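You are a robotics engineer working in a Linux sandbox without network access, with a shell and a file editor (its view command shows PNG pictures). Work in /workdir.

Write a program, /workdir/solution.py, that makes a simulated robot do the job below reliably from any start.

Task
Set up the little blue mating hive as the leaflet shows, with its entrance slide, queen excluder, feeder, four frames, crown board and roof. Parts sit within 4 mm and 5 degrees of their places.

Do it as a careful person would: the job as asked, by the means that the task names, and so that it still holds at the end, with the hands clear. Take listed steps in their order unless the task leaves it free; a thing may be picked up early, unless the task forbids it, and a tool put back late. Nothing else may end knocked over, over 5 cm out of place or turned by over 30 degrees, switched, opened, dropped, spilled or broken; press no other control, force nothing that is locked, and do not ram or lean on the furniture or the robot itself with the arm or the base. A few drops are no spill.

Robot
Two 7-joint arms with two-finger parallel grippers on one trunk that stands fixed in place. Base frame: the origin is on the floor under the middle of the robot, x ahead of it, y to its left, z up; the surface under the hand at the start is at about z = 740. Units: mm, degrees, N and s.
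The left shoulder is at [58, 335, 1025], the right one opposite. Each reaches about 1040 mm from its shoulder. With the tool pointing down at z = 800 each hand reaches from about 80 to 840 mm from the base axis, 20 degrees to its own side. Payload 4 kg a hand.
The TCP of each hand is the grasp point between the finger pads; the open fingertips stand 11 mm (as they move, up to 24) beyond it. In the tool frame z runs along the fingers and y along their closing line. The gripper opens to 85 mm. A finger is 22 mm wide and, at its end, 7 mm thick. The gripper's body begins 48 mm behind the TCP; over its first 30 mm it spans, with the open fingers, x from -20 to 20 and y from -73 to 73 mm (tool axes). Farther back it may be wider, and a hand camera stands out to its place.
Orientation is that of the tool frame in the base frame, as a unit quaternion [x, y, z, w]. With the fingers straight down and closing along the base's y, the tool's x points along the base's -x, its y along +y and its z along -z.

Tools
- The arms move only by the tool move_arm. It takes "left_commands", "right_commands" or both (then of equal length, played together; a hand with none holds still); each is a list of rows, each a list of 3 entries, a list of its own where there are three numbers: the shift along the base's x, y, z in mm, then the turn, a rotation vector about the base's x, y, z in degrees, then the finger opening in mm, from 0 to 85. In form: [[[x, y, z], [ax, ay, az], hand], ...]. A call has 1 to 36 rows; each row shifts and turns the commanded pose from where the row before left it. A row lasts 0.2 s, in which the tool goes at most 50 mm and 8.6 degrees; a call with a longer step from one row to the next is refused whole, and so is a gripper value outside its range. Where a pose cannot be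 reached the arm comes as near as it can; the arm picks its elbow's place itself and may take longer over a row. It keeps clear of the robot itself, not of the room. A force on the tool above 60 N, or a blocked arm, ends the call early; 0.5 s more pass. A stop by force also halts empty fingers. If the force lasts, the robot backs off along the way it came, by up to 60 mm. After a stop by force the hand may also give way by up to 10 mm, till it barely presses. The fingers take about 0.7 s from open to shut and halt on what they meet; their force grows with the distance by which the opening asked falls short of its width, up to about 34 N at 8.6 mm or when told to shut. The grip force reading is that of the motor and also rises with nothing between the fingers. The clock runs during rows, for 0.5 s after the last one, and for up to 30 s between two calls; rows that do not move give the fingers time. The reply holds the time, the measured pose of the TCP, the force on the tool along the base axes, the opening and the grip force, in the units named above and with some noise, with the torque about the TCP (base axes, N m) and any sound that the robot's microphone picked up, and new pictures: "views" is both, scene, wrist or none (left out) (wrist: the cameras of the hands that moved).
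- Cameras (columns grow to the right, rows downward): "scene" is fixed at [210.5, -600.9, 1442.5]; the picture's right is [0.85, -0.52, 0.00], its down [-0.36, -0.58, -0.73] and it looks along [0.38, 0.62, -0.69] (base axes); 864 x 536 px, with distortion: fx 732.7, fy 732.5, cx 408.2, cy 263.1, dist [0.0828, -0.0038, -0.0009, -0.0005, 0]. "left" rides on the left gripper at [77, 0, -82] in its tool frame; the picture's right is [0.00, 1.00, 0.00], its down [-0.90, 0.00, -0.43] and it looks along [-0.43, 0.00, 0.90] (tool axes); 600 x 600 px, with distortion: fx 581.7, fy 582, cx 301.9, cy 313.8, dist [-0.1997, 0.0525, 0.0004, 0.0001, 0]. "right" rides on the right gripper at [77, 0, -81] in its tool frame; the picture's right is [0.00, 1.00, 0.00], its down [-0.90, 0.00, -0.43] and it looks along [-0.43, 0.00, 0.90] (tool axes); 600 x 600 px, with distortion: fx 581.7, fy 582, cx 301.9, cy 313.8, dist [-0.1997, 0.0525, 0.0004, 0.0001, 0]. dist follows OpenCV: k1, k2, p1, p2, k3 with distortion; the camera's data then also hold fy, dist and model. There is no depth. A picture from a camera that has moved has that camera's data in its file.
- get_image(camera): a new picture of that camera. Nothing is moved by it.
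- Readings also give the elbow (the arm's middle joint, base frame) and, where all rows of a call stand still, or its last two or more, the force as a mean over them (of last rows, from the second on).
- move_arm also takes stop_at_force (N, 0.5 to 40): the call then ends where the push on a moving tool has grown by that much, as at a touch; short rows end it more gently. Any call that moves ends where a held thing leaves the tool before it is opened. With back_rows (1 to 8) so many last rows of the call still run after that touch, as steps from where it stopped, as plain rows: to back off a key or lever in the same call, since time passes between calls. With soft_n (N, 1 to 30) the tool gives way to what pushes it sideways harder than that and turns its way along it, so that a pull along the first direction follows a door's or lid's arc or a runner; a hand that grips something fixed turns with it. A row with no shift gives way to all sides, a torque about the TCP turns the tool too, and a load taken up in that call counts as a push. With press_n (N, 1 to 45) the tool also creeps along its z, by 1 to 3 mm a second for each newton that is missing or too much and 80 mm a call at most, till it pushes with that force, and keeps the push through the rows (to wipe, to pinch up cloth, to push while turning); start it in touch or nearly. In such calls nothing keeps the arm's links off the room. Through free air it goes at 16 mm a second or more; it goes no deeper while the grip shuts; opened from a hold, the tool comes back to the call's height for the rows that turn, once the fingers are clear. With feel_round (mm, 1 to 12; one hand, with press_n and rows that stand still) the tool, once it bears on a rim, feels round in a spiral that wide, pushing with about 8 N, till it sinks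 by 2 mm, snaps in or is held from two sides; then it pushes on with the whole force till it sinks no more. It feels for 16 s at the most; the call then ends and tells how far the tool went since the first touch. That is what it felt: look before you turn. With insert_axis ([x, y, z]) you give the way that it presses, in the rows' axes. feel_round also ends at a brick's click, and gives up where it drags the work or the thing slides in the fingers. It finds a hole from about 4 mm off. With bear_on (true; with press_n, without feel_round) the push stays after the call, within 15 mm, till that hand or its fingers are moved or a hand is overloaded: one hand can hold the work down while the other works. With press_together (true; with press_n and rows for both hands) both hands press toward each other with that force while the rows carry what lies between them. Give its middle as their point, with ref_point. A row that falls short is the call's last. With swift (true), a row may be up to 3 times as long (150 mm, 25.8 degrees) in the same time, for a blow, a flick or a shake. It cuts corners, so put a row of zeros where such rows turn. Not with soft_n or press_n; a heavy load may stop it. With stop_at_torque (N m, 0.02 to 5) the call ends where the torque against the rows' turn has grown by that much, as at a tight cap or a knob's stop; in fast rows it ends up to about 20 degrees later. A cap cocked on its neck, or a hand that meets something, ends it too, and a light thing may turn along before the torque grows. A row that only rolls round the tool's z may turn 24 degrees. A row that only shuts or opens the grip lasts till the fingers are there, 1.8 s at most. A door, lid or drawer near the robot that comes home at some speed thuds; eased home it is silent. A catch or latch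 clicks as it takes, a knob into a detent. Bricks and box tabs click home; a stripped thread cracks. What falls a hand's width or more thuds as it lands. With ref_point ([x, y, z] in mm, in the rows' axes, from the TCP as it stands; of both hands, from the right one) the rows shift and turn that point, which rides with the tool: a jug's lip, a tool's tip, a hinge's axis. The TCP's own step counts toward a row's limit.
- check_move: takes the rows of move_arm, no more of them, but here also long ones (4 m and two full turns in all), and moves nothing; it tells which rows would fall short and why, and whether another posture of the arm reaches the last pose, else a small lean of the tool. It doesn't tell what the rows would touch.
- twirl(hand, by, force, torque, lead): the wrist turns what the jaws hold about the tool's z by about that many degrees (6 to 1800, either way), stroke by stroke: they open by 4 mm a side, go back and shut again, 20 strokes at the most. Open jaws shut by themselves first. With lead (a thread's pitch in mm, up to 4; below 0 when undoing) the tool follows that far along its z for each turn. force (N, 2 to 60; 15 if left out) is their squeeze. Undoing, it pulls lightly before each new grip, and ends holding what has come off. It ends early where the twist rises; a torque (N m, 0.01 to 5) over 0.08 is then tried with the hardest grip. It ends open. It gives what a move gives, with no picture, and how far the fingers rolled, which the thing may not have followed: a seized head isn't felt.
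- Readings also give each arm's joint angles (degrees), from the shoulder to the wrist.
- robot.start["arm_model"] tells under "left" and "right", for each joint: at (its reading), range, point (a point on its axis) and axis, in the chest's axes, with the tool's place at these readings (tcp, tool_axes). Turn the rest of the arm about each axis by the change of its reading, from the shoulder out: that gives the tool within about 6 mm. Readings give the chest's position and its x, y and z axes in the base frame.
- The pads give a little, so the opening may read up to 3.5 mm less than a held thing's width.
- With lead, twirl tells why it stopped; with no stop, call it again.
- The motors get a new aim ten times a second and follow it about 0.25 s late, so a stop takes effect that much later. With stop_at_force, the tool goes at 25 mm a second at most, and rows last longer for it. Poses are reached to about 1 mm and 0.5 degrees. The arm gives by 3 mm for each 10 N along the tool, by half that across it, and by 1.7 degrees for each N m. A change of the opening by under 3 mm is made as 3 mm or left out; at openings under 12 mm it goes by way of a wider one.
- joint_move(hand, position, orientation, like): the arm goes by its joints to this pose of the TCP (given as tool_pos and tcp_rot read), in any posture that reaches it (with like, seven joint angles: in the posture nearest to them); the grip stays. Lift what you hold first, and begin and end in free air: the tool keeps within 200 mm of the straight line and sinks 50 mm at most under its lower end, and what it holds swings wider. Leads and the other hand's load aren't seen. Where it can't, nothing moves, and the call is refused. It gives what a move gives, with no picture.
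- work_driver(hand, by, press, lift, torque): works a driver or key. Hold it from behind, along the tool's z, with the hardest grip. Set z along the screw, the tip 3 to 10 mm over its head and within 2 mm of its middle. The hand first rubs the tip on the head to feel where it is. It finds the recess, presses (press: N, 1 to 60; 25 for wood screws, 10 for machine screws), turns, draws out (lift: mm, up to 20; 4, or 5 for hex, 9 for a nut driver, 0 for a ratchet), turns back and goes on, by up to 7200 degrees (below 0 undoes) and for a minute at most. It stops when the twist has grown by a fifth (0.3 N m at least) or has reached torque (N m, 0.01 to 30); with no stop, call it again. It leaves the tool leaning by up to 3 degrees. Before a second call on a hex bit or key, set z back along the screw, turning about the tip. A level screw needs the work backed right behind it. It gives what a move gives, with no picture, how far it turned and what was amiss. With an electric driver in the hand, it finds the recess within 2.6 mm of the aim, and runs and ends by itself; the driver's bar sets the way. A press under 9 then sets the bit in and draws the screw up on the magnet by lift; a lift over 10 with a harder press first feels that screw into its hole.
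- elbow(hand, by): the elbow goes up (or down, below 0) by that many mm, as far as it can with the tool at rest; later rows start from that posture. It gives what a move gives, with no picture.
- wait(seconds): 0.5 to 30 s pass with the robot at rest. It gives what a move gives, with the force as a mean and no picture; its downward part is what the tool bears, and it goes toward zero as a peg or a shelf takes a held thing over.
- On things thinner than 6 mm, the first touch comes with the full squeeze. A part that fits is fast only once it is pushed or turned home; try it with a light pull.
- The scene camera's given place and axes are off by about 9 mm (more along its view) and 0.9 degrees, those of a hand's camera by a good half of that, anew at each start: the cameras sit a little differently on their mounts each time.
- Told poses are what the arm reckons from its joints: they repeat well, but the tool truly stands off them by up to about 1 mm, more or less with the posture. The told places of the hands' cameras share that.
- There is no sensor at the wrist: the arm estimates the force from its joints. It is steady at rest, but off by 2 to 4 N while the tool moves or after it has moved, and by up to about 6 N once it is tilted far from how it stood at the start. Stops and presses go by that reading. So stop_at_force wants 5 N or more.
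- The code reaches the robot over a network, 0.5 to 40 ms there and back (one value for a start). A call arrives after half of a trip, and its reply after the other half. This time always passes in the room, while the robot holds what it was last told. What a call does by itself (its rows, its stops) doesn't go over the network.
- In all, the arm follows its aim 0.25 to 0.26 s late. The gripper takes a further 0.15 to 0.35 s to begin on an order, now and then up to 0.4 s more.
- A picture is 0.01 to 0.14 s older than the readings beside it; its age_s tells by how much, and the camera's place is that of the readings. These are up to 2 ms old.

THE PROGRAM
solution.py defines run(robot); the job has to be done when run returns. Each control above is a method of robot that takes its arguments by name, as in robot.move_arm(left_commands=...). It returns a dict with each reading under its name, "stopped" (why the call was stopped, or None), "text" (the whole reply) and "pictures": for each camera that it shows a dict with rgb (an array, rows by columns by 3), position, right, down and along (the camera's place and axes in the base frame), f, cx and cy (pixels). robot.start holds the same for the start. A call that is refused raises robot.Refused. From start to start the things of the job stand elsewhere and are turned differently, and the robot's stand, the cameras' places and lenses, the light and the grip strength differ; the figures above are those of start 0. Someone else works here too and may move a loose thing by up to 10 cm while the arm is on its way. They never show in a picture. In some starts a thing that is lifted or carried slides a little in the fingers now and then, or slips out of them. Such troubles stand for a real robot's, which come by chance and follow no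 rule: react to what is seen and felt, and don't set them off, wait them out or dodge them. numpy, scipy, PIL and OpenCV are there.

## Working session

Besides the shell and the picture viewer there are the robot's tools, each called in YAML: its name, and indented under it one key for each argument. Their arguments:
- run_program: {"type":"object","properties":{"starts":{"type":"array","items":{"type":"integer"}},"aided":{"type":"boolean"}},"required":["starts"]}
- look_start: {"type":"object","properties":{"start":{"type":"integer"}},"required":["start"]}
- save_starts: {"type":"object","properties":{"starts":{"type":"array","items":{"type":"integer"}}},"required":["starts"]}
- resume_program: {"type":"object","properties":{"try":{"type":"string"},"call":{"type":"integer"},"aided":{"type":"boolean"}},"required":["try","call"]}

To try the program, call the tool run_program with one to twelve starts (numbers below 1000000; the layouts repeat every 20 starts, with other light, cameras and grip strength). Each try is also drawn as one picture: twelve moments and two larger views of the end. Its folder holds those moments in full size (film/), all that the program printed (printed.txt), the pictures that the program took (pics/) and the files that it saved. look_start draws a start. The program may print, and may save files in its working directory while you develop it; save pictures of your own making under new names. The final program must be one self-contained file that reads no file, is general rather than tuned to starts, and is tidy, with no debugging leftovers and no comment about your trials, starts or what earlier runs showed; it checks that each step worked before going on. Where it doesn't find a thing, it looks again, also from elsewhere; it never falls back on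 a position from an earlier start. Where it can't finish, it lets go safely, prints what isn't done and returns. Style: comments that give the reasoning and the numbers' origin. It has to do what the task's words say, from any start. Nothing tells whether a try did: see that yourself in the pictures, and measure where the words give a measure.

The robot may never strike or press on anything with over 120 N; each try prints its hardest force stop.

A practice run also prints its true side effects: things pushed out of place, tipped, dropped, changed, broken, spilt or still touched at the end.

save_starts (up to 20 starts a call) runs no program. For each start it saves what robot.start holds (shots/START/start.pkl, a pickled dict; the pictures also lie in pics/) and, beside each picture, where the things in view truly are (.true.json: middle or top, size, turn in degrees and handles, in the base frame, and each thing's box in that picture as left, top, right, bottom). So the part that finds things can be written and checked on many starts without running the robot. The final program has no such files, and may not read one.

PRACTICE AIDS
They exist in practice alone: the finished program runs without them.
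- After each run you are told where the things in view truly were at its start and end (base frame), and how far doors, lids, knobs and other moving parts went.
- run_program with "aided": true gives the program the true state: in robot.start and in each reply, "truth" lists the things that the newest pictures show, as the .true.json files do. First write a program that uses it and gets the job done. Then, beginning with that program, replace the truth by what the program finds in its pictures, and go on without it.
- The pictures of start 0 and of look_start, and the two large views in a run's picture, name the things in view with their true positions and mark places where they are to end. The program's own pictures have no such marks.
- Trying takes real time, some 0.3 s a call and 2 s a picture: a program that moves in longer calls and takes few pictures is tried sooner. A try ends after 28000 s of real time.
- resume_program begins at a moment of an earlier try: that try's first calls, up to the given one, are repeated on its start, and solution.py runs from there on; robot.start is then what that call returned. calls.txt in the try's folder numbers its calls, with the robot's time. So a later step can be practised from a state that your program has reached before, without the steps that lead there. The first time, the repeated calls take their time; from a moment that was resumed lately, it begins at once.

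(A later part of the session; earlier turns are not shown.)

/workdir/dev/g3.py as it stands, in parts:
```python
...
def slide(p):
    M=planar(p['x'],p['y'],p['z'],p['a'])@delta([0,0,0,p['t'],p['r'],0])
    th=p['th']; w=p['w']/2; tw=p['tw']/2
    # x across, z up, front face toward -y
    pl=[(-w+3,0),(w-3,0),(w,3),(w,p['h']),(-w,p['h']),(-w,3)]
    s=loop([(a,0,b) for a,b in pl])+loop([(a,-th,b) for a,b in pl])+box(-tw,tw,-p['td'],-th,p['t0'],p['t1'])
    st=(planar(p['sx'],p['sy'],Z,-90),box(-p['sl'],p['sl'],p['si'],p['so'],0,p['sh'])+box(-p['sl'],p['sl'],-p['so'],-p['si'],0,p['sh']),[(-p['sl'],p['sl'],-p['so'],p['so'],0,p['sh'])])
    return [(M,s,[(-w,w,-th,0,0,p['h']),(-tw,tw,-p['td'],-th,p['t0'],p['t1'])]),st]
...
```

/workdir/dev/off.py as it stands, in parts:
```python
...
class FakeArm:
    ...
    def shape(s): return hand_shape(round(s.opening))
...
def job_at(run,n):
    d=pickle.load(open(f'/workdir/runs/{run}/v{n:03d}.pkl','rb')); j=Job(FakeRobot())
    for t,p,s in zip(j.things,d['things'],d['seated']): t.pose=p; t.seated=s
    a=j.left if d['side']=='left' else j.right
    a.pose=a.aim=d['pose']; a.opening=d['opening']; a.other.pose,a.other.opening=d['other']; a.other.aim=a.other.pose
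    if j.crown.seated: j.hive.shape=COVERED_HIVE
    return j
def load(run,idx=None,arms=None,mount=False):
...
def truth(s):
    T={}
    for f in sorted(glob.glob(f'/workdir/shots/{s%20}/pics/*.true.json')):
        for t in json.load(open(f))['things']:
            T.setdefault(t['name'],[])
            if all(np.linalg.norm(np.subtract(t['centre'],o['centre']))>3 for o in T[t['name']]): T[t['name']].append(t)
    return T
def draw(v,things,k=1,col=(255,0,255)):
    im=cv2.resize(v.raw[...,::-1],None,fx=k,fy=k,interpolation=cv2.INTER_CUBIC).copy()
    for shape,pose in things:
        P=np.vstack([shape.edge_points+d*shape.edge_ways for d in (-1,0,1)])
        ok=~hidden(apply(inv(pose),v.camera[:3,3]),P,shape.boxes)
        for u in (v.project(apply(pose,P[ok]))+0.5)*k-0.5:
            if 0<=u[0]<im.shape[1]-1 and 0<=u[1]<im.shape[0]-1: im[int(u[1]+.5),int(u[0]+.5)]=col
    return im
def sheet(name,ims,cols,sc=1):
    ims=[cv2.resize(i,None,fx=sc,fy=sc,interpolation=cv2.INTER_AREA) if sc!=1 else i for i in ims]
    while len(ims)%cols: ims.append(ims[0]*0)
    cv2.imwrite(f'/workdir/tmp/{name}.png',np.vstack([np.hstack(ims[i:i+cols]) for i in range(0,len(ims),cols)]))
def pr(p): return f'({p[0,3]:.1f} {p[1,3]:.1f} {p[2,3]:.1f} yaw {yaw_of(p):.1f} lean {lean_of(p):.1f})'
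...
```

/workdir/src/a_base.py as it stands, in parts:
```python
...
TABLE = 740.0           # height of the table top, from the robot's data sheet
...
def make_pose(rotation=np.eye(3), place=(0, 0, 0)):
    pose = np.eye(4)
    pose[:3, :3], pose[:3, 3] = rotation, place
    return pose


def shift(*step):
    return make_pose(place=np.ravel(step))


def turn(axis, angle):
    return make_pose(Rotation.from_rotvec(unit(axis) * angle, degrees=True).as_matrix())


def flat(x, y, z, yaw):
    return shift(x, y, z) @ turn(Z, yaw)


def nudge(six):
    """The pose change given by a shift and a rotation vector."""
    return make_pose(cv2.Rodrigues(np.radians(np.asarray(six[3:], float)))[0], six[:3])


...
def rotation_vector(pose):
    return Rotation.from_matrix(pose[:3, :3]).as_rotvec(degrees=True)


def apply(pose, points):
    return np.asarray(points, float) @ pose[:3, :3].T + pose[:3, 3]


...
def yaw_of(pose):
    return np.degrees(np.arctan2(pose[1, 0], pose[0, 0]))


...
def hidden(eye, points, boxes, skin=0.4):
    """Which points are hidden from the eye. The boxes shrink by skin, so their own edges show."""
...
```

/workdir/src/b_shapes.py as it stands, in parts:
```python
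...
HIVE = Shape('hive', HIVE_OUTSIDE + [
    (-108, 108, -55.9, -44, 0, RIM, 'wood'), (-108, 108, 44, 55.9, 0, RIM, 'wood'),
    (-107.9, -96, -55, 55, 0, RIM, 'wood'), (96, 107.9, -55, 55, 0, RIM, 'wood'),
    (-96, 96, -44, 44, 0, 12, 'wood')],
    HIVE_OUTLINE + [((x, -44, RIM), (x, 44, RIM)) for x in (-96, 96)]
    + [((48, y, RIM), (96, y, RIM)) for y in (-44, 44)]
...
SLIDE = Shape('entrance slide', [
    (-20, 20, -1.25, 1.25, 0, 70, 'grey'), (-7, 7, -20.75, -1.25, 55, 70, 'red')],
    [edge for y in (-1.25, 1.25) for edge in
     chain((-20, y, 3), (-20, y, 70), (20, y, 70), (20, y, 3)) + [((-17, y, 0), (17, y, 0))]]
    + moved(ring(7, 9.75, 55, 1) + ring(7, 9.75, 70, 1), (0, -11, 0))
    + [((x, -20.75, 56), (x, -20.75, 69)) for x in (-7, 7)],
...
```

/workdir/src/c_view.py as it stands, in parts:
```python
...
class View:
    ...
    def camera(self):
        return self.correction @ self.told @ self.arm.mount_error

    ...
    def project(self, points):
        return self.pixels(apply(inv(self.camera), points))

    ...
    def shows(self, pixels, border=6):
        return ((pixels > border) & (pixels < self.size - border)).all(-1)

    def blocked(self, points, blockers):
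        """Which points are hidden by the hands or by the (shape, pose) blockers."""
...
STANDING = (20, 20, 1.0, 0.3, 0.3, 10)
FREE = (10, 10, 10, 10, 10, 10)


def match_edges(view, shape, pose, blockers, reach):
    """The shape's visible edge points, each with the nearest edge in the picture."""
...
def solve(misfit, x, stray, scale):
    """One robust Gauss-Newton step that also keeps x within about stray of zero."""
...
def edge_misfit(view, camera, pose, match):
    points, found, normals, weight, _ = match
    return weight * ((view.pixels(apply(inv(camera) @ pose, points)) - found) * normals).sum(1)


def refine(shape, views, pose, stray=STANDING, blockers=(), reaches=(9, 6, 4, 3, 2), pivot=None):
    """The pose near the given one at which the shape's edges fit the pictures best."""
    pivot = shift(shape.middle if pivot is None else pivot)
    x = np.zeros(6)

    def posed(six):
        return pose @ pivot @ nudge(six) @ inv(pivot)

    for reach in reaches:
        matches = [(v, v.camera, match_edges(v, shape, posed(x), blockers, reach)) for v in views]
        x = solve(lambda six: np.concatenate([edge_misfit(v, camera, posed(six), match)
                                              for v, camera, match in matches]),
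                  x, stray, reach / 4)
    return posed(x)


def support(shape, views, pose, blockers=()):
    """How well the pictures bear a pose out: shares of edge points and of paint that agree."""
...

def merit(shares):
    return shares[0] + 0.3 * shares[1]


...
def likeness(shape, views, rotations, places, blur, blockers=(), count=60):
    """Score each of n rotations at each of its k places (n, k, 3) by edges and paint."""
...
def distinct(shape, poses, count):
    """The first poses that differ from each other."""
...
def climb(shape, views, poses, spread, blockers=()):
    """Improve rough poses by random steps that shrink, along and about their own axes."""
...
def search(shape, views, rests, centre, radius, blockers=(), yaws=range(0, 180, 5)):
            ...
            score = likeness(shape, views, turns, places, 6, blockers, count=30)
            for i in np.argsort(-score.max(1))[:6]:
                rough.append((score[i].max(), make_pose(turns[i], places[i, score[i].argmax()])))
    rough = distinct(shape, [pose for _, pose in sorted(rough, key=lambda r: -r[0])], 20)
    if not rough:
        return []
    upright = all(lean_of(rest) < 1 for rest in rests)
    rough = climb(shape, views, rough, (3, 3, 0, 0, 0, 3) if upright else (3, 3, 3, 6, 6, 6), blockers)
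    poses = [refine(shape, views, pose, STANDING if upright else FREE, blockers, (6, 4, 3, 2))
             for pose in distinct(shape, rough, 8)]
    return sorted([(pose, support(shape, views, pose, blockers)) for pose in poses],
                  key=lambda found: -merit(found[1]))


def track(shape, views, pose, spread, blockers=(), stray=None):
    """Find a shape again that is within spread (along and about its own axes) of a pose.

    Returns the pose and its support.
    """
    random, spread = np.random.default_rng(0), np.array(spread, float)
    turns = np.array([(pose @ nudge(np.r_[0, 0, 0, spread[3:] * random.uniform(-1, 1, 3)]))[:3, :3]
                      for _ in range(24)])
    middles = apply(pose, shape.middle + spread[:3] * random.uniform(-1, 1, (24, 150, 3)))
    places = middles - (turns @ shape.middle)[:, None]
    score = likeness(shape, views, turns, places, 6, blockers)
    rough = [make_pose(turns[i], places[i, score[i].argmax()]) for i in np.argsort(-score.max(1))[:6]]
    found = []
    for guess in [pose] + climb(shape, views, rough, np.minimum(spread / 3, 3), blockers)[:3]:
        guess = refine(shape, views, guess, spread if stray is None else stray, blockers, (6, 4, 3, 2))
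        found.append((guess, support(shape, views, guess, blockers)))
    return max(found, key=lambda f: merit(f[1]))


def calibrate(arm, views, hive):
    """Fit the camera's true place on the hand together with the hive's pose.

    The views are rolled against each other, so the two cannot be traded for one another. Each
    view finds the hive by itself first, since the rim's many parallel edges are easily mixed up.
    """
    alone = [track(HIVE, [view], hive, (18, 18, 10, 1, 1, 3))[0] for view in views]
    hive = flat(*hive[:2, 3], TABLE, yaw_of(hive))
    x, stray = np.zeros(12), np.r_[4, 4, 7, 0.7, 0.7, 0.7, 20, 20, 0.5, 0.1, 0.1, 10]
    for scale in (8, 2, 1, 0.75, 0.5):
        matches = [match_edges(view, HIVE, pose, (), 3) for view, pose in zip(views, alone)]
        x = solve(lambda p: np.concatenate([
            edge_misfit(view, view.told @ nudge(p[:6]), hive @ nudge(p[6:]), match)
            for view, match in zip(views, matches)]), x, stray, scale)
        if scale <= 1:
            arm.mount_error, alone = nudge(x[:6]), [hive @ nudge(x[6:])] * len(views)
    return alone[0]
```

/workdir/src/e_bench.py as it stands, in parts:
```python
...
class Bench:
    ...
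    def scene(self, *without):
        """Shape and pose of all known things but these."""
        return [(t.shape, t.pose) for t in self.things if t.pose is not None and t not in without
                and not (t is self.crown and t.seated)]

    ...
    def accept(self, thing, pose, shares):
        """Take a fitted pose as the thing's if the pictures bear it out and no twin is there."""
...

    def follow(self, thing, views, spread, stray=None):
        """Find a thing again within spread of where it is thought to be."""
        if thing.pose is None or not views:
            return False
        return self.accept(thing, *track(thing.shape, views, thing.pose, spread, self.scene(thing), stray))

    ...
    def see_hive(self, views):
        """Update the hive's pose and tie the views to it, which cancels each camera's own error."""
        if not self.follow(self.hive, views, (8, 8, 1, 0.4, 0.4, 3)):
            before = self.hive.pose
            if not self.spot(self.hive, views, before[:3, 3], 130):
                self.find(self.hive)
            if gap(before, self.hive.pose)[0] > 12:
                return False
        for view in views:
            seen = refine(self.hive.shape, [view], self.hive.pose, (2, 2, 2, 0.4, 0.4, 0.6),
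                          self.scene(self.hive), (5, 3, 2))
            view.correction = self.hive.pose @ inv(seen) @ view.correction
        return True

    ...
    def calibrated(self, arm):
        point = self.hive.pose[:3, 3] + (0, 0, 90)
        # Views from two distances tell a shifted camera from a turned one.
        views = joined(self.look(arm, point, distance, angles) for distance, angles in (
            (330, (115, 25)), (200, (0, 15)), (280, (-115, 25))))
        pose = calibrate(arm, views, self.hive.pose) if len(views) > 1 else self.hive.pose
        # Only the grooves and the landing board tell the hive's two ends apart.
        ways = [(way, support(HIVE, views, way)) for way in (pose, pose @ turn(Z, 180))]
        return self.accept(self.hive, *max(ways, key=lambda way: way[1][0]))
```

View /workdir/tmp/a.png

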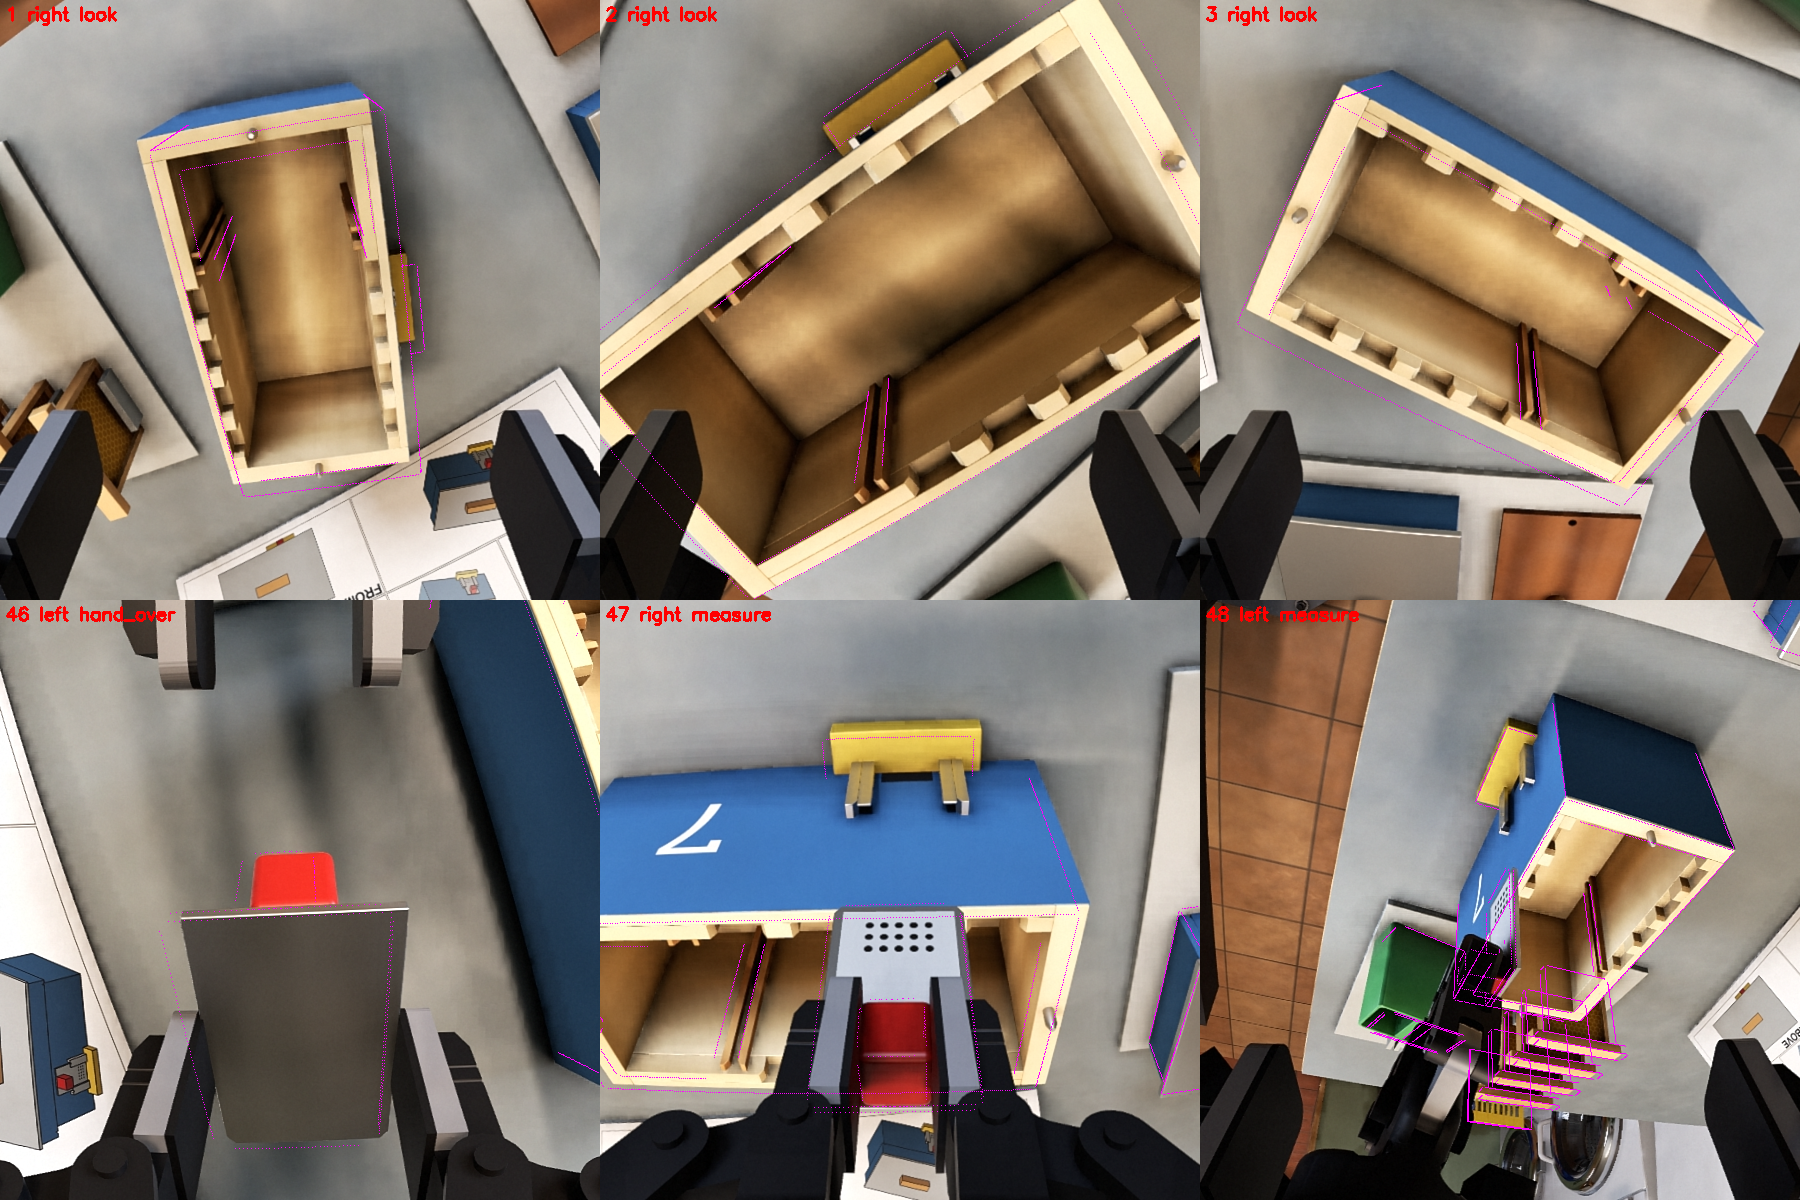

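```bash
cd /workdir/dev; cat > t16.py <<'E'
from off import *
run,s=sys.argv[1],int(sys.argv[2])
V,A=load(run,idx=range(7)); t=truth(s)['mating hive'][0]; H=flat(*t['centre'][:2],740,t['yaw'])@shift(0,11,0); print(pr(H))
for v in V[:7]:
    p,q=track(HIVE,[v],H,(12,12,10,1,1,2),stray=(20,20,20,3,3,3))
    E=inv(v.told)@H@inv(p)@v.told
    print(v.number,v.arm.side,pr(p),np.round(q,2),'mount if truth',E[:3,3],rotation_vector(E).round(2).tolist(),'cam',v.told[:3,3],v.told[:3,2].round(2).tolist())
for side,vs in (('right',V[1:4]),('left',V[4:7])):
    a=A[side]; p=calibrate(a,vs,H); print(side,pr(p),a.mount_error[:3,3],rotation_vector(a.mount_error).round(2).tolist(),[np.round(support(HIVE,[v],p),2).tolist() for v in vs])
E
python3 t16.py 011_start3 3;python3 t16.py 010_start0 0
```

```text
(522.6 15.5 740.0 yaw 162.0 lean 0.0)
0 right (526.7 20.9 736.2 yaw 161.7 lean 0.9) [0.9 1. ] mount if truth [ 6.  -0.9 -3.2] [-0.83, -0.46, -0.33] cam [ 563.8    2.3 1229.5] [-0.01, -0.01, -1.0]
1 right (517.1 17.8 735.0 yaw 161.7 lean 0.7) [0.9 0.9] mount if truth [-0.4  2.5 -2.6] [-0.69, 0.16, -0.23] cam [ 400.8   87.4 1127.1] [0.38, -0.2, -0.9]
2 right (523.0 19.5 735.1 yaw 161.8 lean 0.6) [0.9 1. ] mount if truth [ 2.2  1.1 -4.2] [-0.56, 0.16, -0.21] cam [ 570.7   51.7 1022.5] [-0.22, -0.16, -0.96]
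3 right (524.2 12.8 734.9 yaw 161.6 lean 0.8) [1.  0.7] mount if truth [-1.   0.3 -3.8] [-0.74, 0.36, -0.31] cam [ 551.   -96.9 1081.2] [-0.09, 0.42, -0.9]
4 left (524.8 14.1 744.0 yaw 162.5 lean 0.3) [1.  0.7] mount if truth [ 1.  -3.4  3. ] [-0.09, -0.51, 0.34] cam [ 543.4  155.7 1126.6] [-0.07, -0.42, -0.91]
5 left (520.1 17.9 743.5 yaw 162.4 lean 0.3) [0.9 1. ] mount if truth [ 0.8 -2.9  2.6] [0.29, -0.08, 0.43] cam [ 564.9  -12.8 1020.7] [-0.22, 0.15, -0.96]
6 left (524.4 17.4 744.3 yaw 162.4 lean 0.2) [0.9 0.7] mount if truth [ 1.5 -4.4  2.8] [-0.06, -0.38, 0.3] cam [ 417.8  -45.3 1079.9] [0.37, 0.22, -0.9]
right (521.7 16.3 739.2 yaw 160.4 lean 0.0) [ 3.3 -0.1 -2.8] [-0.9, -0.44, 1.24] [[0.96, 0.91], [0.88, 0.96], [0.97, 0.67]]
left (523.5 15.7 739.8 yaw 162.1 lean 0.0) [ 1.4 -4.   3.2] [-0.12, -0.41, 0.2] [[0.96, 0.69], [0.76, 0.98], [0.95, 0.66]]
(603.1 80.5 740.0 yaw 98.0 lean 0.0)
0 right (605.6 78.1 737.3 yaw 97.8 lean 0.3) [0.9 0.9] mount if truth [-0.2 -0.1 -2.5] [-0.09, -0.34, -0.18] cam [ 563.4    1.9 1229.8] [-0.01, -0.0, -1.0]
1 right (605.1 83.1 736.6 yaw 97.8 lean 0.2) [1.  0.6] mount if truth [-2.2 -0.5 -3.8] [-0.07, -0.07, -0.26] cam [ 475.6   97.1 1100. ] [0.42, -0.06, -0.9]
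2 right (604.5 78.2 736.2 yaw 97.9 lean 0.2) [1. 1.] mount if truth [-3.6 -0.5 -3.8] [-0.14, 0.15, -0.11] cam [ 649.2  111.1 1125.4] [-0.15, -0.1, -0.98]
3 right (600.8 82.1 736.7 yaw 97.8 lean 0.2) [0.9 0.9] mount if truth [-1.8 -0.6 -3.6] [-0.14, -0.08, -0.28] cam [ 587.1  -48.7 1100.5] [0.06, 0.43, -0.9]
4 left (597.7 88.4 745.8 yaw 97.8 lean 0.5) [0.9 0.8] mount if truth [2.  4.1 8.6] [-0.11, 0.52, -0.03] cam [ 601.8  209.6 1099.6] [-0.0, -0.43, -0.9]
5 left (609.7 83.9 747.9 yaw 97.9 lean 0.4) [1. 1.] mount if truth [2.9 3.  8.5] [-0.01, 0.44, -0.03] cam [ 652.1   58.6 1124.7] [-0.16, 0.08, -0.98]
6 left (600.5 72.7 746.1 yaw 97.6 lean 0.7) [1.  0.7] mount if truth [-0.7  3.6  8.5] [-0.02, 0.76, -0.07] cam [ 505.5   -3.8 1100.3] [0.33, 0.28, -0.9]
right (603.4 80.5 739.7 yaw 98.1 lean 0.1) [-2.7 -0.5 -3.4] [-0.09, 0.03, -0.25] [[0.98, 0.94], [0.98, 0.98], [0.91, 0.8]]
left (602.8 81.5 740.0 yaw 98.0 lean 0.1) [1.1 4.  8.3] [0.03, 0.62, -0.02] [[0.94, 0.79], [0.98, 0.97], [0.97, 0.65]]
```

```bash
cd /workdir && sed -n '100,125p' runs/011_start3/moves.txt | cut -c1-200; python3 - <<'E'
s=open('src/c_view.py').read()
a=s.index("def refine("); b=s.index("def merit(")
s=s[:a]+'''def refine(shape, views, pose, stray=STANDING, blockers=(), reaches=(6, 4, 3, 2)):
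    """The pose near the given one at which the shape's edges fit the pictures best, and its support.

    Where there are several views, each may see the shape shifted by the arm's own error.
    """
    middle, x = shift(shape.middle), np.zeros(6 + 3 * len(views))
    stray = np.r_[stray, np.full(3 * len(views), ARM_ERROR if len(views) > 1 else 0.001)]

    def posed(p):
        mean = pose @ middle @ nudge(p[:6]) @ inv(middle)
        return [mean] + [shift(slip) @ mean for slip in p[6:].reshape(-1, 3)]

    for reach in reaches:
        matches = [match_edges(view, shape, seen, blockers, reach) for view, seen in zip(views, posed(x)[1:])]
        x = solve(lambda p: np.concatenate([
            edge_misfit(view, view.camera, seen, match)
            for view, seen, match in zip(views, posed(p)[1:], matches)]), x, stray, reach / 4)
        x[6:] = np.clip(x[6:], -2.5 * ARM_ERROR, 2.5 * ARM_ERROR)
    return posed(x)[0], support(shape, views, posed(x)[1:], blockers)


def support(shape, views, poses, blockers=()):
    """How well each view bears its pose out: shares of edge points and of paint that agree."""
    edges, paint, painted = [], [], shape.skin[shape.colours == shape.paint]
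    for view, pose in zip(views, poses):
        *_, weight, offset = match_edges(view, shape, pose, blockers, 4)
        edges += list((weight > 0) & (np.abs(offset) < 1.7))
        points = apply(pose, painted)
        pixels = view.project(points)
        seen = (view.shows(pixels) & ~view.blocked(points, blockers)
                & ~hidden(apply(inv(pose), view.camera[:3, 3]), painted, shape.boxes, 0.1))
        u, v = np.rint(pixels[seen]).astype(int).T
        paint += list(view.paints[shape.paint][v, u])
    # With the added counts a shape nearly out of sight fails, and hidden paint counts neither way.
    return sum(edges) / (len(edges) + 8), (sum(paint) + 1) / (len(paint) + 2)


'''+s[b:]
s=s.replace('''FREE = (10, 10, 10, 10, 10, 10)
''','''FREE = (10, 10, 10, 10, 10, 10)
ARM_ERROR = 0.8     # the data sheet says that a tool stands up to about 1 mm off its told place
''')
s=s.replace('''    poses = [refine(shape, views, pose, STANDING if upright else FREE, blockers, (6, 4, 3, 2))
             for pose in distinct(shape, rough, 8)]
    return sorted([(pose, support(shape, views, pose, blockers)) for pose in poses],
                  key=lambda found: -merit(found[1]))
''','''    return sorted([refine(shape, views, pose, STANDING if upright else FREE, blockers)
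                   for pose in distinct(shape, rough, 8)], key=merit, reverse=True)
''')
s=s.replace('''def merit(shares):
    return shares[0] + 0.3 * shares[1]
''','''def merit(found):
    _, (edges, paint) = found
    return edges + 0.3 * paint
''')
s=s.replace('''    found = []
    for guess in [pose] + climb(shape, views, rough, np.minimum(spread / 3, 3), blockers)[:3]:
        guess = refine(shape, views, guess, spread if stray is None else stray, blockers, (6, 4, 3, 2))
        found.append((guess, support(shape, views, guess, blockers)))
    return max(found, key=lambda f: merit(f[1]))
''','''    guesses = [pose] + climb(shape, views, rough, np.minimum(spread / 3, 3), blockers)[:3]
    return max((refine(shape, views, guess, spread if stray is None else stray, blockers)
                for guess in guesses), key=merit)
''')
a=s.index("def calibrate(")
s=s[:a]+'''def calibrate(arm, views, hive):
    """Fit the camera's true place on the hand together with the hive's pose.

    The views are rolled against each other, so the two cannot be traded for one another. Each
    view finds the hive by itself first, since the rim's many parallel edges are easily mixed up.
    """
    alone = [track(HIVE, [view], hive, (18, 18, 10, 1, 1, 3))[0] for view in views]
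    matches = [match_edges(view, HIVE, pose, (), 2) for view, pose in zip(views, alone)]
    hive = flat(*hive[:2, 3], TABLE, yaw_of(hive))
    # Unknown are the camera's error (sized as in the data sheet), the hive's, and the arm's per view.
    stray = np.r_[4, 4, 6, 0.4, 0.4, 0.4, 20, 20, 0.3, 0.03, 0.03, 10, ([ARM_ERROR] * 3 + [0.1] * 3) * len(views)]
    x = np.zeros(len(stray))
    for scale in (8, 2, 1, 0.5):
        x = solve(lambda p: np.concatenate([
            edge_misfit(view, view.told @ nudge(p[:6]), hive @ nudge(p[6:12]) @ nudge(slip), match)
            for view, match, slip in zip(views, matches, p[12:].reshape(-1, 6))]), x, stray, scale)
    arm.mount_error = nudge(x[:6])
    return hive @ nudge(x[6:12])
'''
open('src/c_view.py','w').write(s)
s=open('src/e_bench.py').read()
s=s.replace('''            seen = refine(self.hive.shape, [view], self.hive.pose, (2, 2, 2, 0.4, 0.4, 0.6),
                          self.scene(self.hive), (5, 3, 2))
''','''            seen, _ = refine(self.hive.shape, [view], self.hive.pose, (2, 2, 2, 0.4, 0.4, 0.6),
                             self.scene(self.hive))
''')
s=s.replace('''        ways = [(way, support(HIVE, views, way)) for way in (pose, pose @ turn(Z, 180))]
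        return self.accept(self.hive, *max(ways, key=lambda way: way[1][0]))
''','''        ways = [refine(HIVE, views, way) for way in (pose, pose @ turn(Z, 180)) if views]
        return bool(ways) and self.accept(self.hive, *max(ways, key=merit))
''')
open('src/e_bench.py','w').write(s)
E
cd dev; sed -i 's/support(HIVE,\[v\],p)/support(HIVE,[v],[p])/; s/^for v in V\[:7\]:/for v in V[:0]:/' t16.py; python3 t16.py 011_start3 3;python3 t16.py 010_start0 0
```

```text
149 t431.8 right [380.1  64.9 939.7] aim-pose [1.2 1.3 2.5] 0.3deg F[-2.1 -1.5 -2.9] open 16.0 jaw 0 ['set_in', 'line_up', 'settle']  
150 t432.5 right [380.   64.7 941.3] aim-pose [1.4 1.6 1.8] 0.2deg F[-1.9 -0.7 -2.4] open 16.0 jaw 0 ['set_in', 'line_up', 'settle']  
151 t433.2 right [381.1  64.4 939.9] aim-pose [0.6 2.2 2.5] 0.3deg F[-2.3 -0.2 -2.8] open 16.0 jaw 0 ['set_in', 'line_up', 'settle']  
154 t446.3 right [ 385.5 -246.1  940.4] aim-pose [1.  2.  1.9] 0.4deg F[-1.9 -1.  -1.7] open 16.0 jaw 0 ['set_aside', 'go', 'travel']  
155 t448.0 right [ 385.8 -245.4  832.2] aim-pose [0.7 1.3 2.4] 0.4deg F[-1.9  0.5 -1.1] open 16.0 jaw 0 ['set_aside', 'go', 'travel']  
156 t448.7 right [ 386.  -245.6  828.6] aim-pose [0.5 1.5 2. ] 0.4deg F[-2.1 -0.1 -1.4] open 16.0 jaw 0 ['set_aside', 'put_down', 'feel_to']  
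157 t449.9 right [ 386.  -244.8  824.3] aim-pose [ 0.3  0.9 -8.6] 0.3deg F[-2.2 -0.9 -0.3] open 16.0 jaw 0 ['set_aside', 'put_down', 'feel_to'] stopped in row 3 (right hand): the force on the tool cha
158 t451.0 right [ 386.  -245.9  824.3] aim-pose [0.  1.1 0. ] 0.0deg F[-2.  -0.2 -1.3] open 27.9 jaw 28 ['_letgo', 'let_go', 'grip']  
159 t452.3 right [ 386.6 -239.   848.6] aim-pose [-0.   0.4 -0.1] 0.0deg F[-2.5 -1.  -1.4] open 27.9 jaw 28 ['put_down', '_letgo', 'let_go']  
160 t453.2 right [ 386.8 -229.9  882.3] aim-pose [0.6 0.1 0.1] 0.2deg F[-1.7  0.5 -3.1] open 27.9 jaw 28 ['put_down', '_letgo', 'let_go']  
161 t456.5 right [ 356.2 -264.6 1071.4] aim-pose [-0.6  0.5 -0.3] 0.3deg F[-1.7  0.1 -3.9] open 85.3 jaw 85.0 ['take_viewpoint', 'go', 'travel']  
163 t460.1 right [ 365.7 -164.7 1057.5] aim-pose [-0.4  0.6 -0.6] 0.5deg F[-1.3 -1.1 -2.4] open 85.3 jaw 85.0 ['take_viewpoint', 'go', 'travel']  
165 t466.1 right [ 407.1 -352.1 1057.6] aim-pose [-0.   1.8 -0.7] 0.3deg F[-2.5  0.9 -2.6] open 85.3 jaw 85.0 ['take_viewpoint', 'go', 'travel']  
167 t498.8 right [ 381.8 -248.3  925.8] aim-pose [ 0.3  1.7 -0.2] 0.2deg F[-2.2 -0.4 -1.6] open 85.3 jaw 85.0 ['take_viewpoint', 'go', 'travel']  
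169 t502.6 right [ 360.9 -195.3  917.3] aim-pose [ 0.3  0.6 -1.2] 0.2deg F[-0.9 -0.3 -1.9] open 85.3 jaw 85.0 ['take_viewpoint', 'go', 'travel']  
171 t509.1 right [ 390.1 -303.1  917. ] aim-pose [-0.9  1.  -0.9] 0.5deg F[ 0.9 -0.1 -2. ] open 85.3 jaw 85.0 ['take_viewpoint', 'go', 'travel']  
173 t518.6 right [ 400.  -471.3 1050.8] aim-pose [ 0.   1.3 -0.8] 0.3deg F[-1.3  0.7 -1.2] open 85.3 jaw 85.0 ['go', 'rest', 'travel']  
174 t525.9 left [ 381.9 -252.7  878.8] aim-pose [2.  0.8 0.4] 0.4deg F[-0.5 -1.3 -0.1] open 50.0 jaw 50 ['pick', 'go', 'travel']  
175 t527.0 left [ 382.9 -252.4  821.2] aim-pose [1.  0.5 1.6] 0.4deg F[-2.  0.  0.] open 50.0 jaw 50 ['pick', 'go', 'travel']  
177 t534.4 left [ 397.4  468.6 1049.1] aim-pose [2.6 1.4 0.9] 0.4deg F[ 0.4  0.3 -0.3] open 50.0 jaw 50 ['go', 'rest', 'travel']  
178 t537.1 right [ 355.6 -254.8 1071.5] aim-pose [-1.1  1.  -0.4] 0.2deg F[-2.4  0.2 -3.1] open 85.3 jaw 85.0 ['take_viewpoint', 'go', 'travel']  
180 t540.6 right [ 362.8 -154.2 1058.5] aim-pose [-1.9  0.6 -1.6] 0.3deg F[-1.  -1.7 -2. ] open 85.3 jaw 85.0 ['take_viewpoint', 'go', 'travel']  
182 t547.4 right [ 408.6 -338.5 1058.2] aim-pose [ 0.3  0.2 -1.3] 0.2deg F[-2.   0.  -1.9] open 85.3 jaw 85.0 ['take_viewpoint', 'go', 'travel']  
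184 t555.1 right [ 382.  -246.   924.8] aim-pose [ 0.1 -0.1 -1.1] 0.2deg F[-1.7 -1.3 -2.2] open 85.3 jaw 85.0 ['take_viewpoint', 'go', 'travel']  
186 t558.8 right [ 361.1 -193.6  915.5] aim-pose [ 0.1 -0.6 -1.2] 0.2deg F[-1.4 -0.2 -3.2] open 85.3 jaw 85.0 ['take_viewpoint', 'go', 'travel']  
188 t565.4 right [ 390.3 -300.5  916.1] aim-pose [-1.  -1.1 -1.8] 0.4deg F[-0.7  0.9 -3.1] open 85.3 jaw 85.0 ['take_viewpoint', 'go', 'travel']  
(522.6 15.5 740.0 yaw 162.0 lean 0.0)
right (521.5 16.5 740.0 yaw 161.7 lean 0.0) [ 1.   1.5 -3.5] [-0.62, 0.07, 0.06] [[0.91, 0.79], [0.8, 0.96], [0.9, 0.67]]
left (523.8 15.5 740.0 yaw 162.5 lean 0.0) [-0.5 -2.2  0.8] [0.01, -0.11, -0.16] [[0.72, 0.7], [0.28, 0.97], [0.63, 0.66]]
(603.1 80.5 740.0 yaw 98.0 lean 0.0)
right (603.4 80.4 740.0 yaw 97.9 lean 0.0) [-2.4 -0.3 -3.7] [-0.08, -0.03, -0.11] [[0.98, 0.64], [0.97, 0.98], [0.91, 0.8]]
left (602.7 81.4 740.0 yaw 97.7 lean 0.0) [1.9 3.6 8.4] [-0.05, 0.46, 0.19] [[0.94, 0.79], [0.98, 0.97], [0.97, 0.66]]
```

```bash
cd /workdir/dev; cat > t17.py <<'E'
from off import *
V,A=load('011_start3',idx=range(7)); t=truth(3)['mating hive'][0]; H=flat(*t['centre'][:2],740,t['yaw'])@shift(0,11,0)
ims=[]
for v in V[4:7]:
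    p,q=track(HIVE,[v],H,(18,18,10,1,1,3)); print(pr(p),q); ims.append(draw(v,[(HIVE,p)]))
sheet('a',ims,3)
E
python3 t17.py
```

```text
(524.8 14.1 744.0 yaw 162.5 lean 0.3) (np.float64(0.9667359667359667), np.float64(0.694078947368421))
(521.8 16.3 735.8 yaw 162.2 lean 0.6) (np.float64(0.7633136094674556), np.float64(0.9703947368421053))
(524.4 17.4 744.3 yaw 162.4 lean 0.2) (np.float64(0.9572072072072072), np.float64(0.6606060606060606))
```

View /workdir/tmp/a.png

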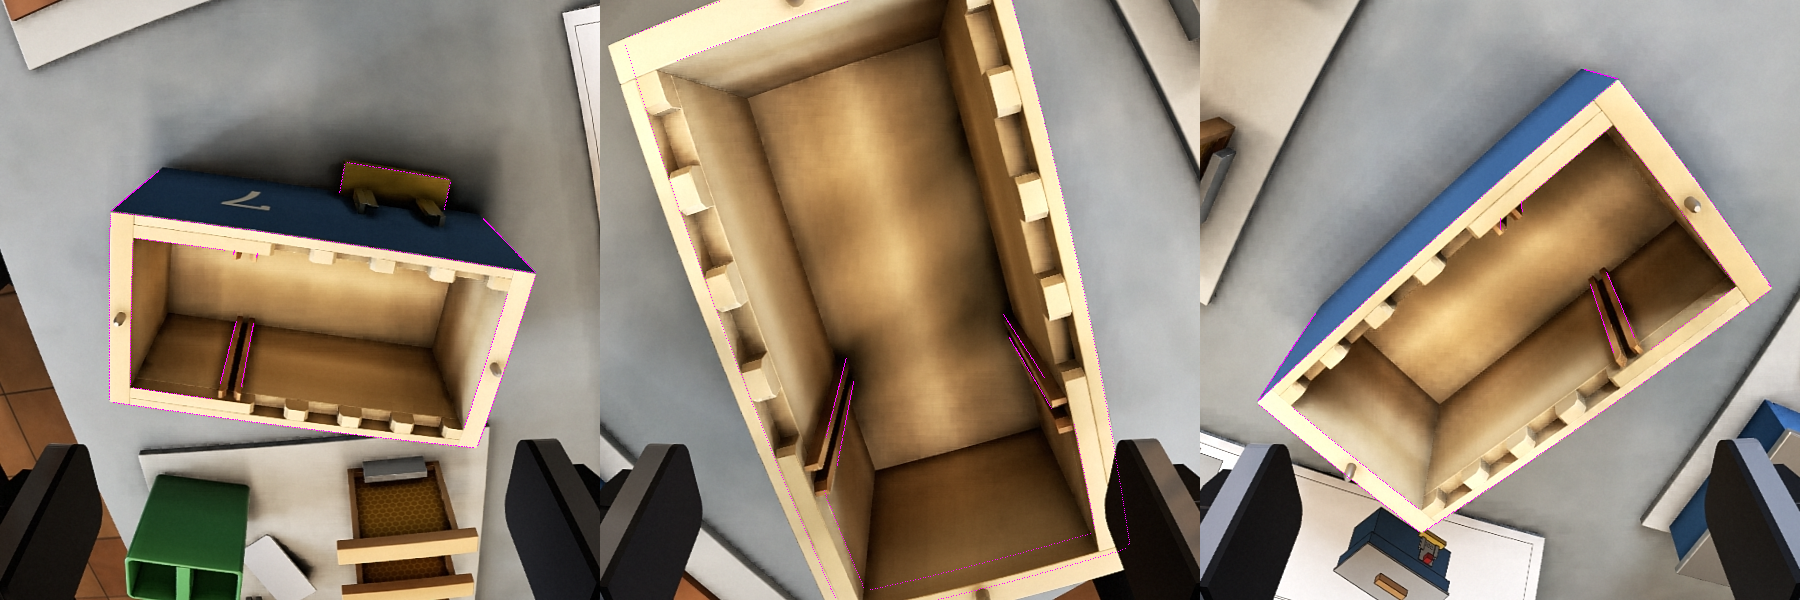

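```bash
cd /workdir && python3 - <<'E'
s=open('src/c_view.py').read()
a=s.index("def track("); b=s.index("def calibrate(")
s=s[:a]+'''def track(shape, views, pose, spread, blockers=()):
    """Find a shape again that is within spread (along and about its own axes) of a pose.

    Returns the pose and its support. Parallel edges are easily mixed up, so the search is
    repeated unless nearly all edges agree.
    """
    random, spread = np.random.default_rng(0), np.array(spread, float)
    found = [refine(shape, views, pose, spread, blockers)]
    for blur in (6, 12, 6):
        turns = np.array([(pose @ nudge(np.r_[0, 0, 0, spread[3:] * random.uniform(-1, 1, 3)]))[:3, :3]
                          for _ in range(24)])
        middles = apply(pose, shape.middle + spread[:3] * random.uniform(-1, 1, (24, 150, 3)))
        places = middles - (turns @ shape.middle)[:, None]
        score = likeness(shape, views, turns, places, blur, blockers)
        rough = [make_pose(turns[i], places[i, score[i].argmax()]) for i in np.argsort(-score.max(1))[:6]]
        found += [refine(shape, views, guess, spread, blockers)
                  for guess in climb(shape, views, rough, np.minimum(spread / 3, 3), blockers)[:3]]
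        if max(found, key=merit)[1][0] > 0.88:
            break
    return max(found, key=merit)


'''+s[b:]
s=s.replace('''    The views are rolled against each other, so the two cannot be traded for one another. Each
    view finds the hive by itself first, since the rim's many parallel edges are easily mixed up.
''','''    The views are rolled against each other, so the two cannot be traded for one another.
''')
open('src/c_view.py','w').write(s)
s=open('src/e_bench.py').read()
s=s.replace("def follow(self, thing, views, spread, stray=None):","def follow(self, thing, views, spread):").replace("self.scene(thing), stray))","self.scene(thing)))")
s=s.replace('''        pose = calibrate(arm, views, self.hive.pose) if len(views) > 1 else self.hive.pose
        # Only the grooves and the landing board tell the hive's two ends apart.
        ways = [refine(HIVE, views, way) for way in (pose, pose @ turn(Z, 180)) if views]
        return bool(ways) and self.accept(self.hive, *max(ways, key=merit))
''','''        if len(views) < 2:
            return False
        # The far views come first: in them the hive is found most surely.
        pose = calibrate(arm, views, calibrate(arm, views[::2], self.hive.pose))
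        # Only the grooves and the landing board tell the hive's two ends apart.
        ways = [refine(HIVE, views, way) for way in (pose, pose @ turn(Z, 180))]
        return self.accept(self.hive, *max(ways, key=merit))
''')
open('src/e_bench.py','w').write(s)
E
cd dev; cat > t16.py <<'E'
from off import *
run,s=sys.argv[1],int(sys.argv[2])
V,A=load(run,idx=[*range(7),*range(44,51)] if s==3 else range(7)); t=truth(s)['mating hive'][0]; H=flat(*t['centre'][:2],740,t['yaw'])@shift(0,11,0); print(pr(H))
for side,vs in (('right',V[1:4]),('left',V[4:7])):
    a=A[side]; p=calibrate(a,vs,calibrate(a,vs[::2],shift(3,-3,0)@H)); p,q=refine(HIVE,vs,p); print(side,pr(p),q,a.mount_error[:3,3],rotation_vector(a.mount_error).round(2).tolist(),[np.round(support(HIVE,[v],[p]),2).tolist() for v in vs])
if s==3:
    ims=[]
    for ns in ((45,46),(47,48),(49,50)):
        j=job_at(run,ns[1]); vs=[V[n] for n in ns]
        if ns[0]>45:
            h,q=track(HIVE,vs,j.hive.pose,(12,12,1,.4,.4,3),j.scene(j.hive)); print('hive',pr(h),q)
        p,q=track(SLIDE,vs,j.slide.pose,(8,8,8,5,5,5)); print(pr(p),q,(inv(p)@j.right.pose)[:3,3],(inv(p)@j.left.pose)[:3,3])
        for v in vs:
            c=v.project(apply(p,SLIDE.middle)).astype(int).clip(150,450)*2; ims.append(draw(v,[(SLIDE,p)],2)[c[1]-300:c[1]+300,c[0]-300:c[0]+300])
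    sheet('a',ims,3)
E
python3 t16.py 011_start3 3 > ../tmp/o1.txt & python3 t16.py 010_start0 0; wait; cat ../tmp/o1.txt
```

```text
(603.1 80.5 740.0 yaw 98.0 lean 0.0)
right (603.4 80.6 740.0 yaw 97.9 lean 0.1) (np.float64(0.9636087945413192), np.float64(0.7962347729789591)) [-2.4 -0.3 -3.7] [-0.08, -0.03, -0.11] [[0.98, 0.64], [0.98, 0.98], [0.91, 0.8]]
left (602.7 81.5 740.0 yaw 97.7 lean 0.0) (np.float64(0.9738515901060071), np.float64(0.8955732122587968)) [1.9 3.6 8.4] [-0.05, 0.46, 0.19] [[0.94, 0.92], [0.98, 0.97], [0.97, 0.66]]
(522.6 15.5 740.0 yaw 162.0 lean 0.0)
right (521.4 16.5 739.9 yaw 161.7 lean 0.1) (np.float64(0.9585571757482733), np.float64(0.8382877526753865)) [ 1.   1.5 -3.5] [-0.62, 0.06, 0.06] [[0.92, 0.79], [0.8, 0.96], [0.89, 0.67]]
left (523.2 16.0 740.0 yaw 162.4 lean 0.0) (np.float64(0.9660194174757282), np.float64(0.7759914255091104)) [ 0.7 -3.7  2.8] [-0.03, -0.29, -0.02] [[0.96, 0.68], [0.84, 0.98], [0.96, 0.66]]
(629.2 95.8 864.6 yaw -10.9 lean 50.0) (np.float64(0.8706467661691543), np.float64(0.8085106382978723)) [ -2.8 -32.7 124.4] [ 1.4 20.4 36.9]
hive (471.0 18.8 739.7 yaw -89.8 lean 0.3) (np.float64(0.9288888888888889), np.float64(0.5498575498575499))
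(405.2 60.5 864.5 yaw -89.7 lean 0.8) (np.float64(0.8014184397163121), np.float64(0.8709677419354839)) [ -0.6 -23.6  75.9] [-139.8  -52.2  193.2]
hive (471.5 18.6 739.8 yaw -89.8 lean 0.3) (np.float64(0.9018126888217523), np.float64(0.5164835164835165))
(403.2 63.0 863.5 yaw -90.3 lean 1.1) (np.float64(0.8380281690140845), np.float64(0.9259259259259259)) [ -0.5 -23.3  76. ] [-135.2  -52.2  195.1]
```

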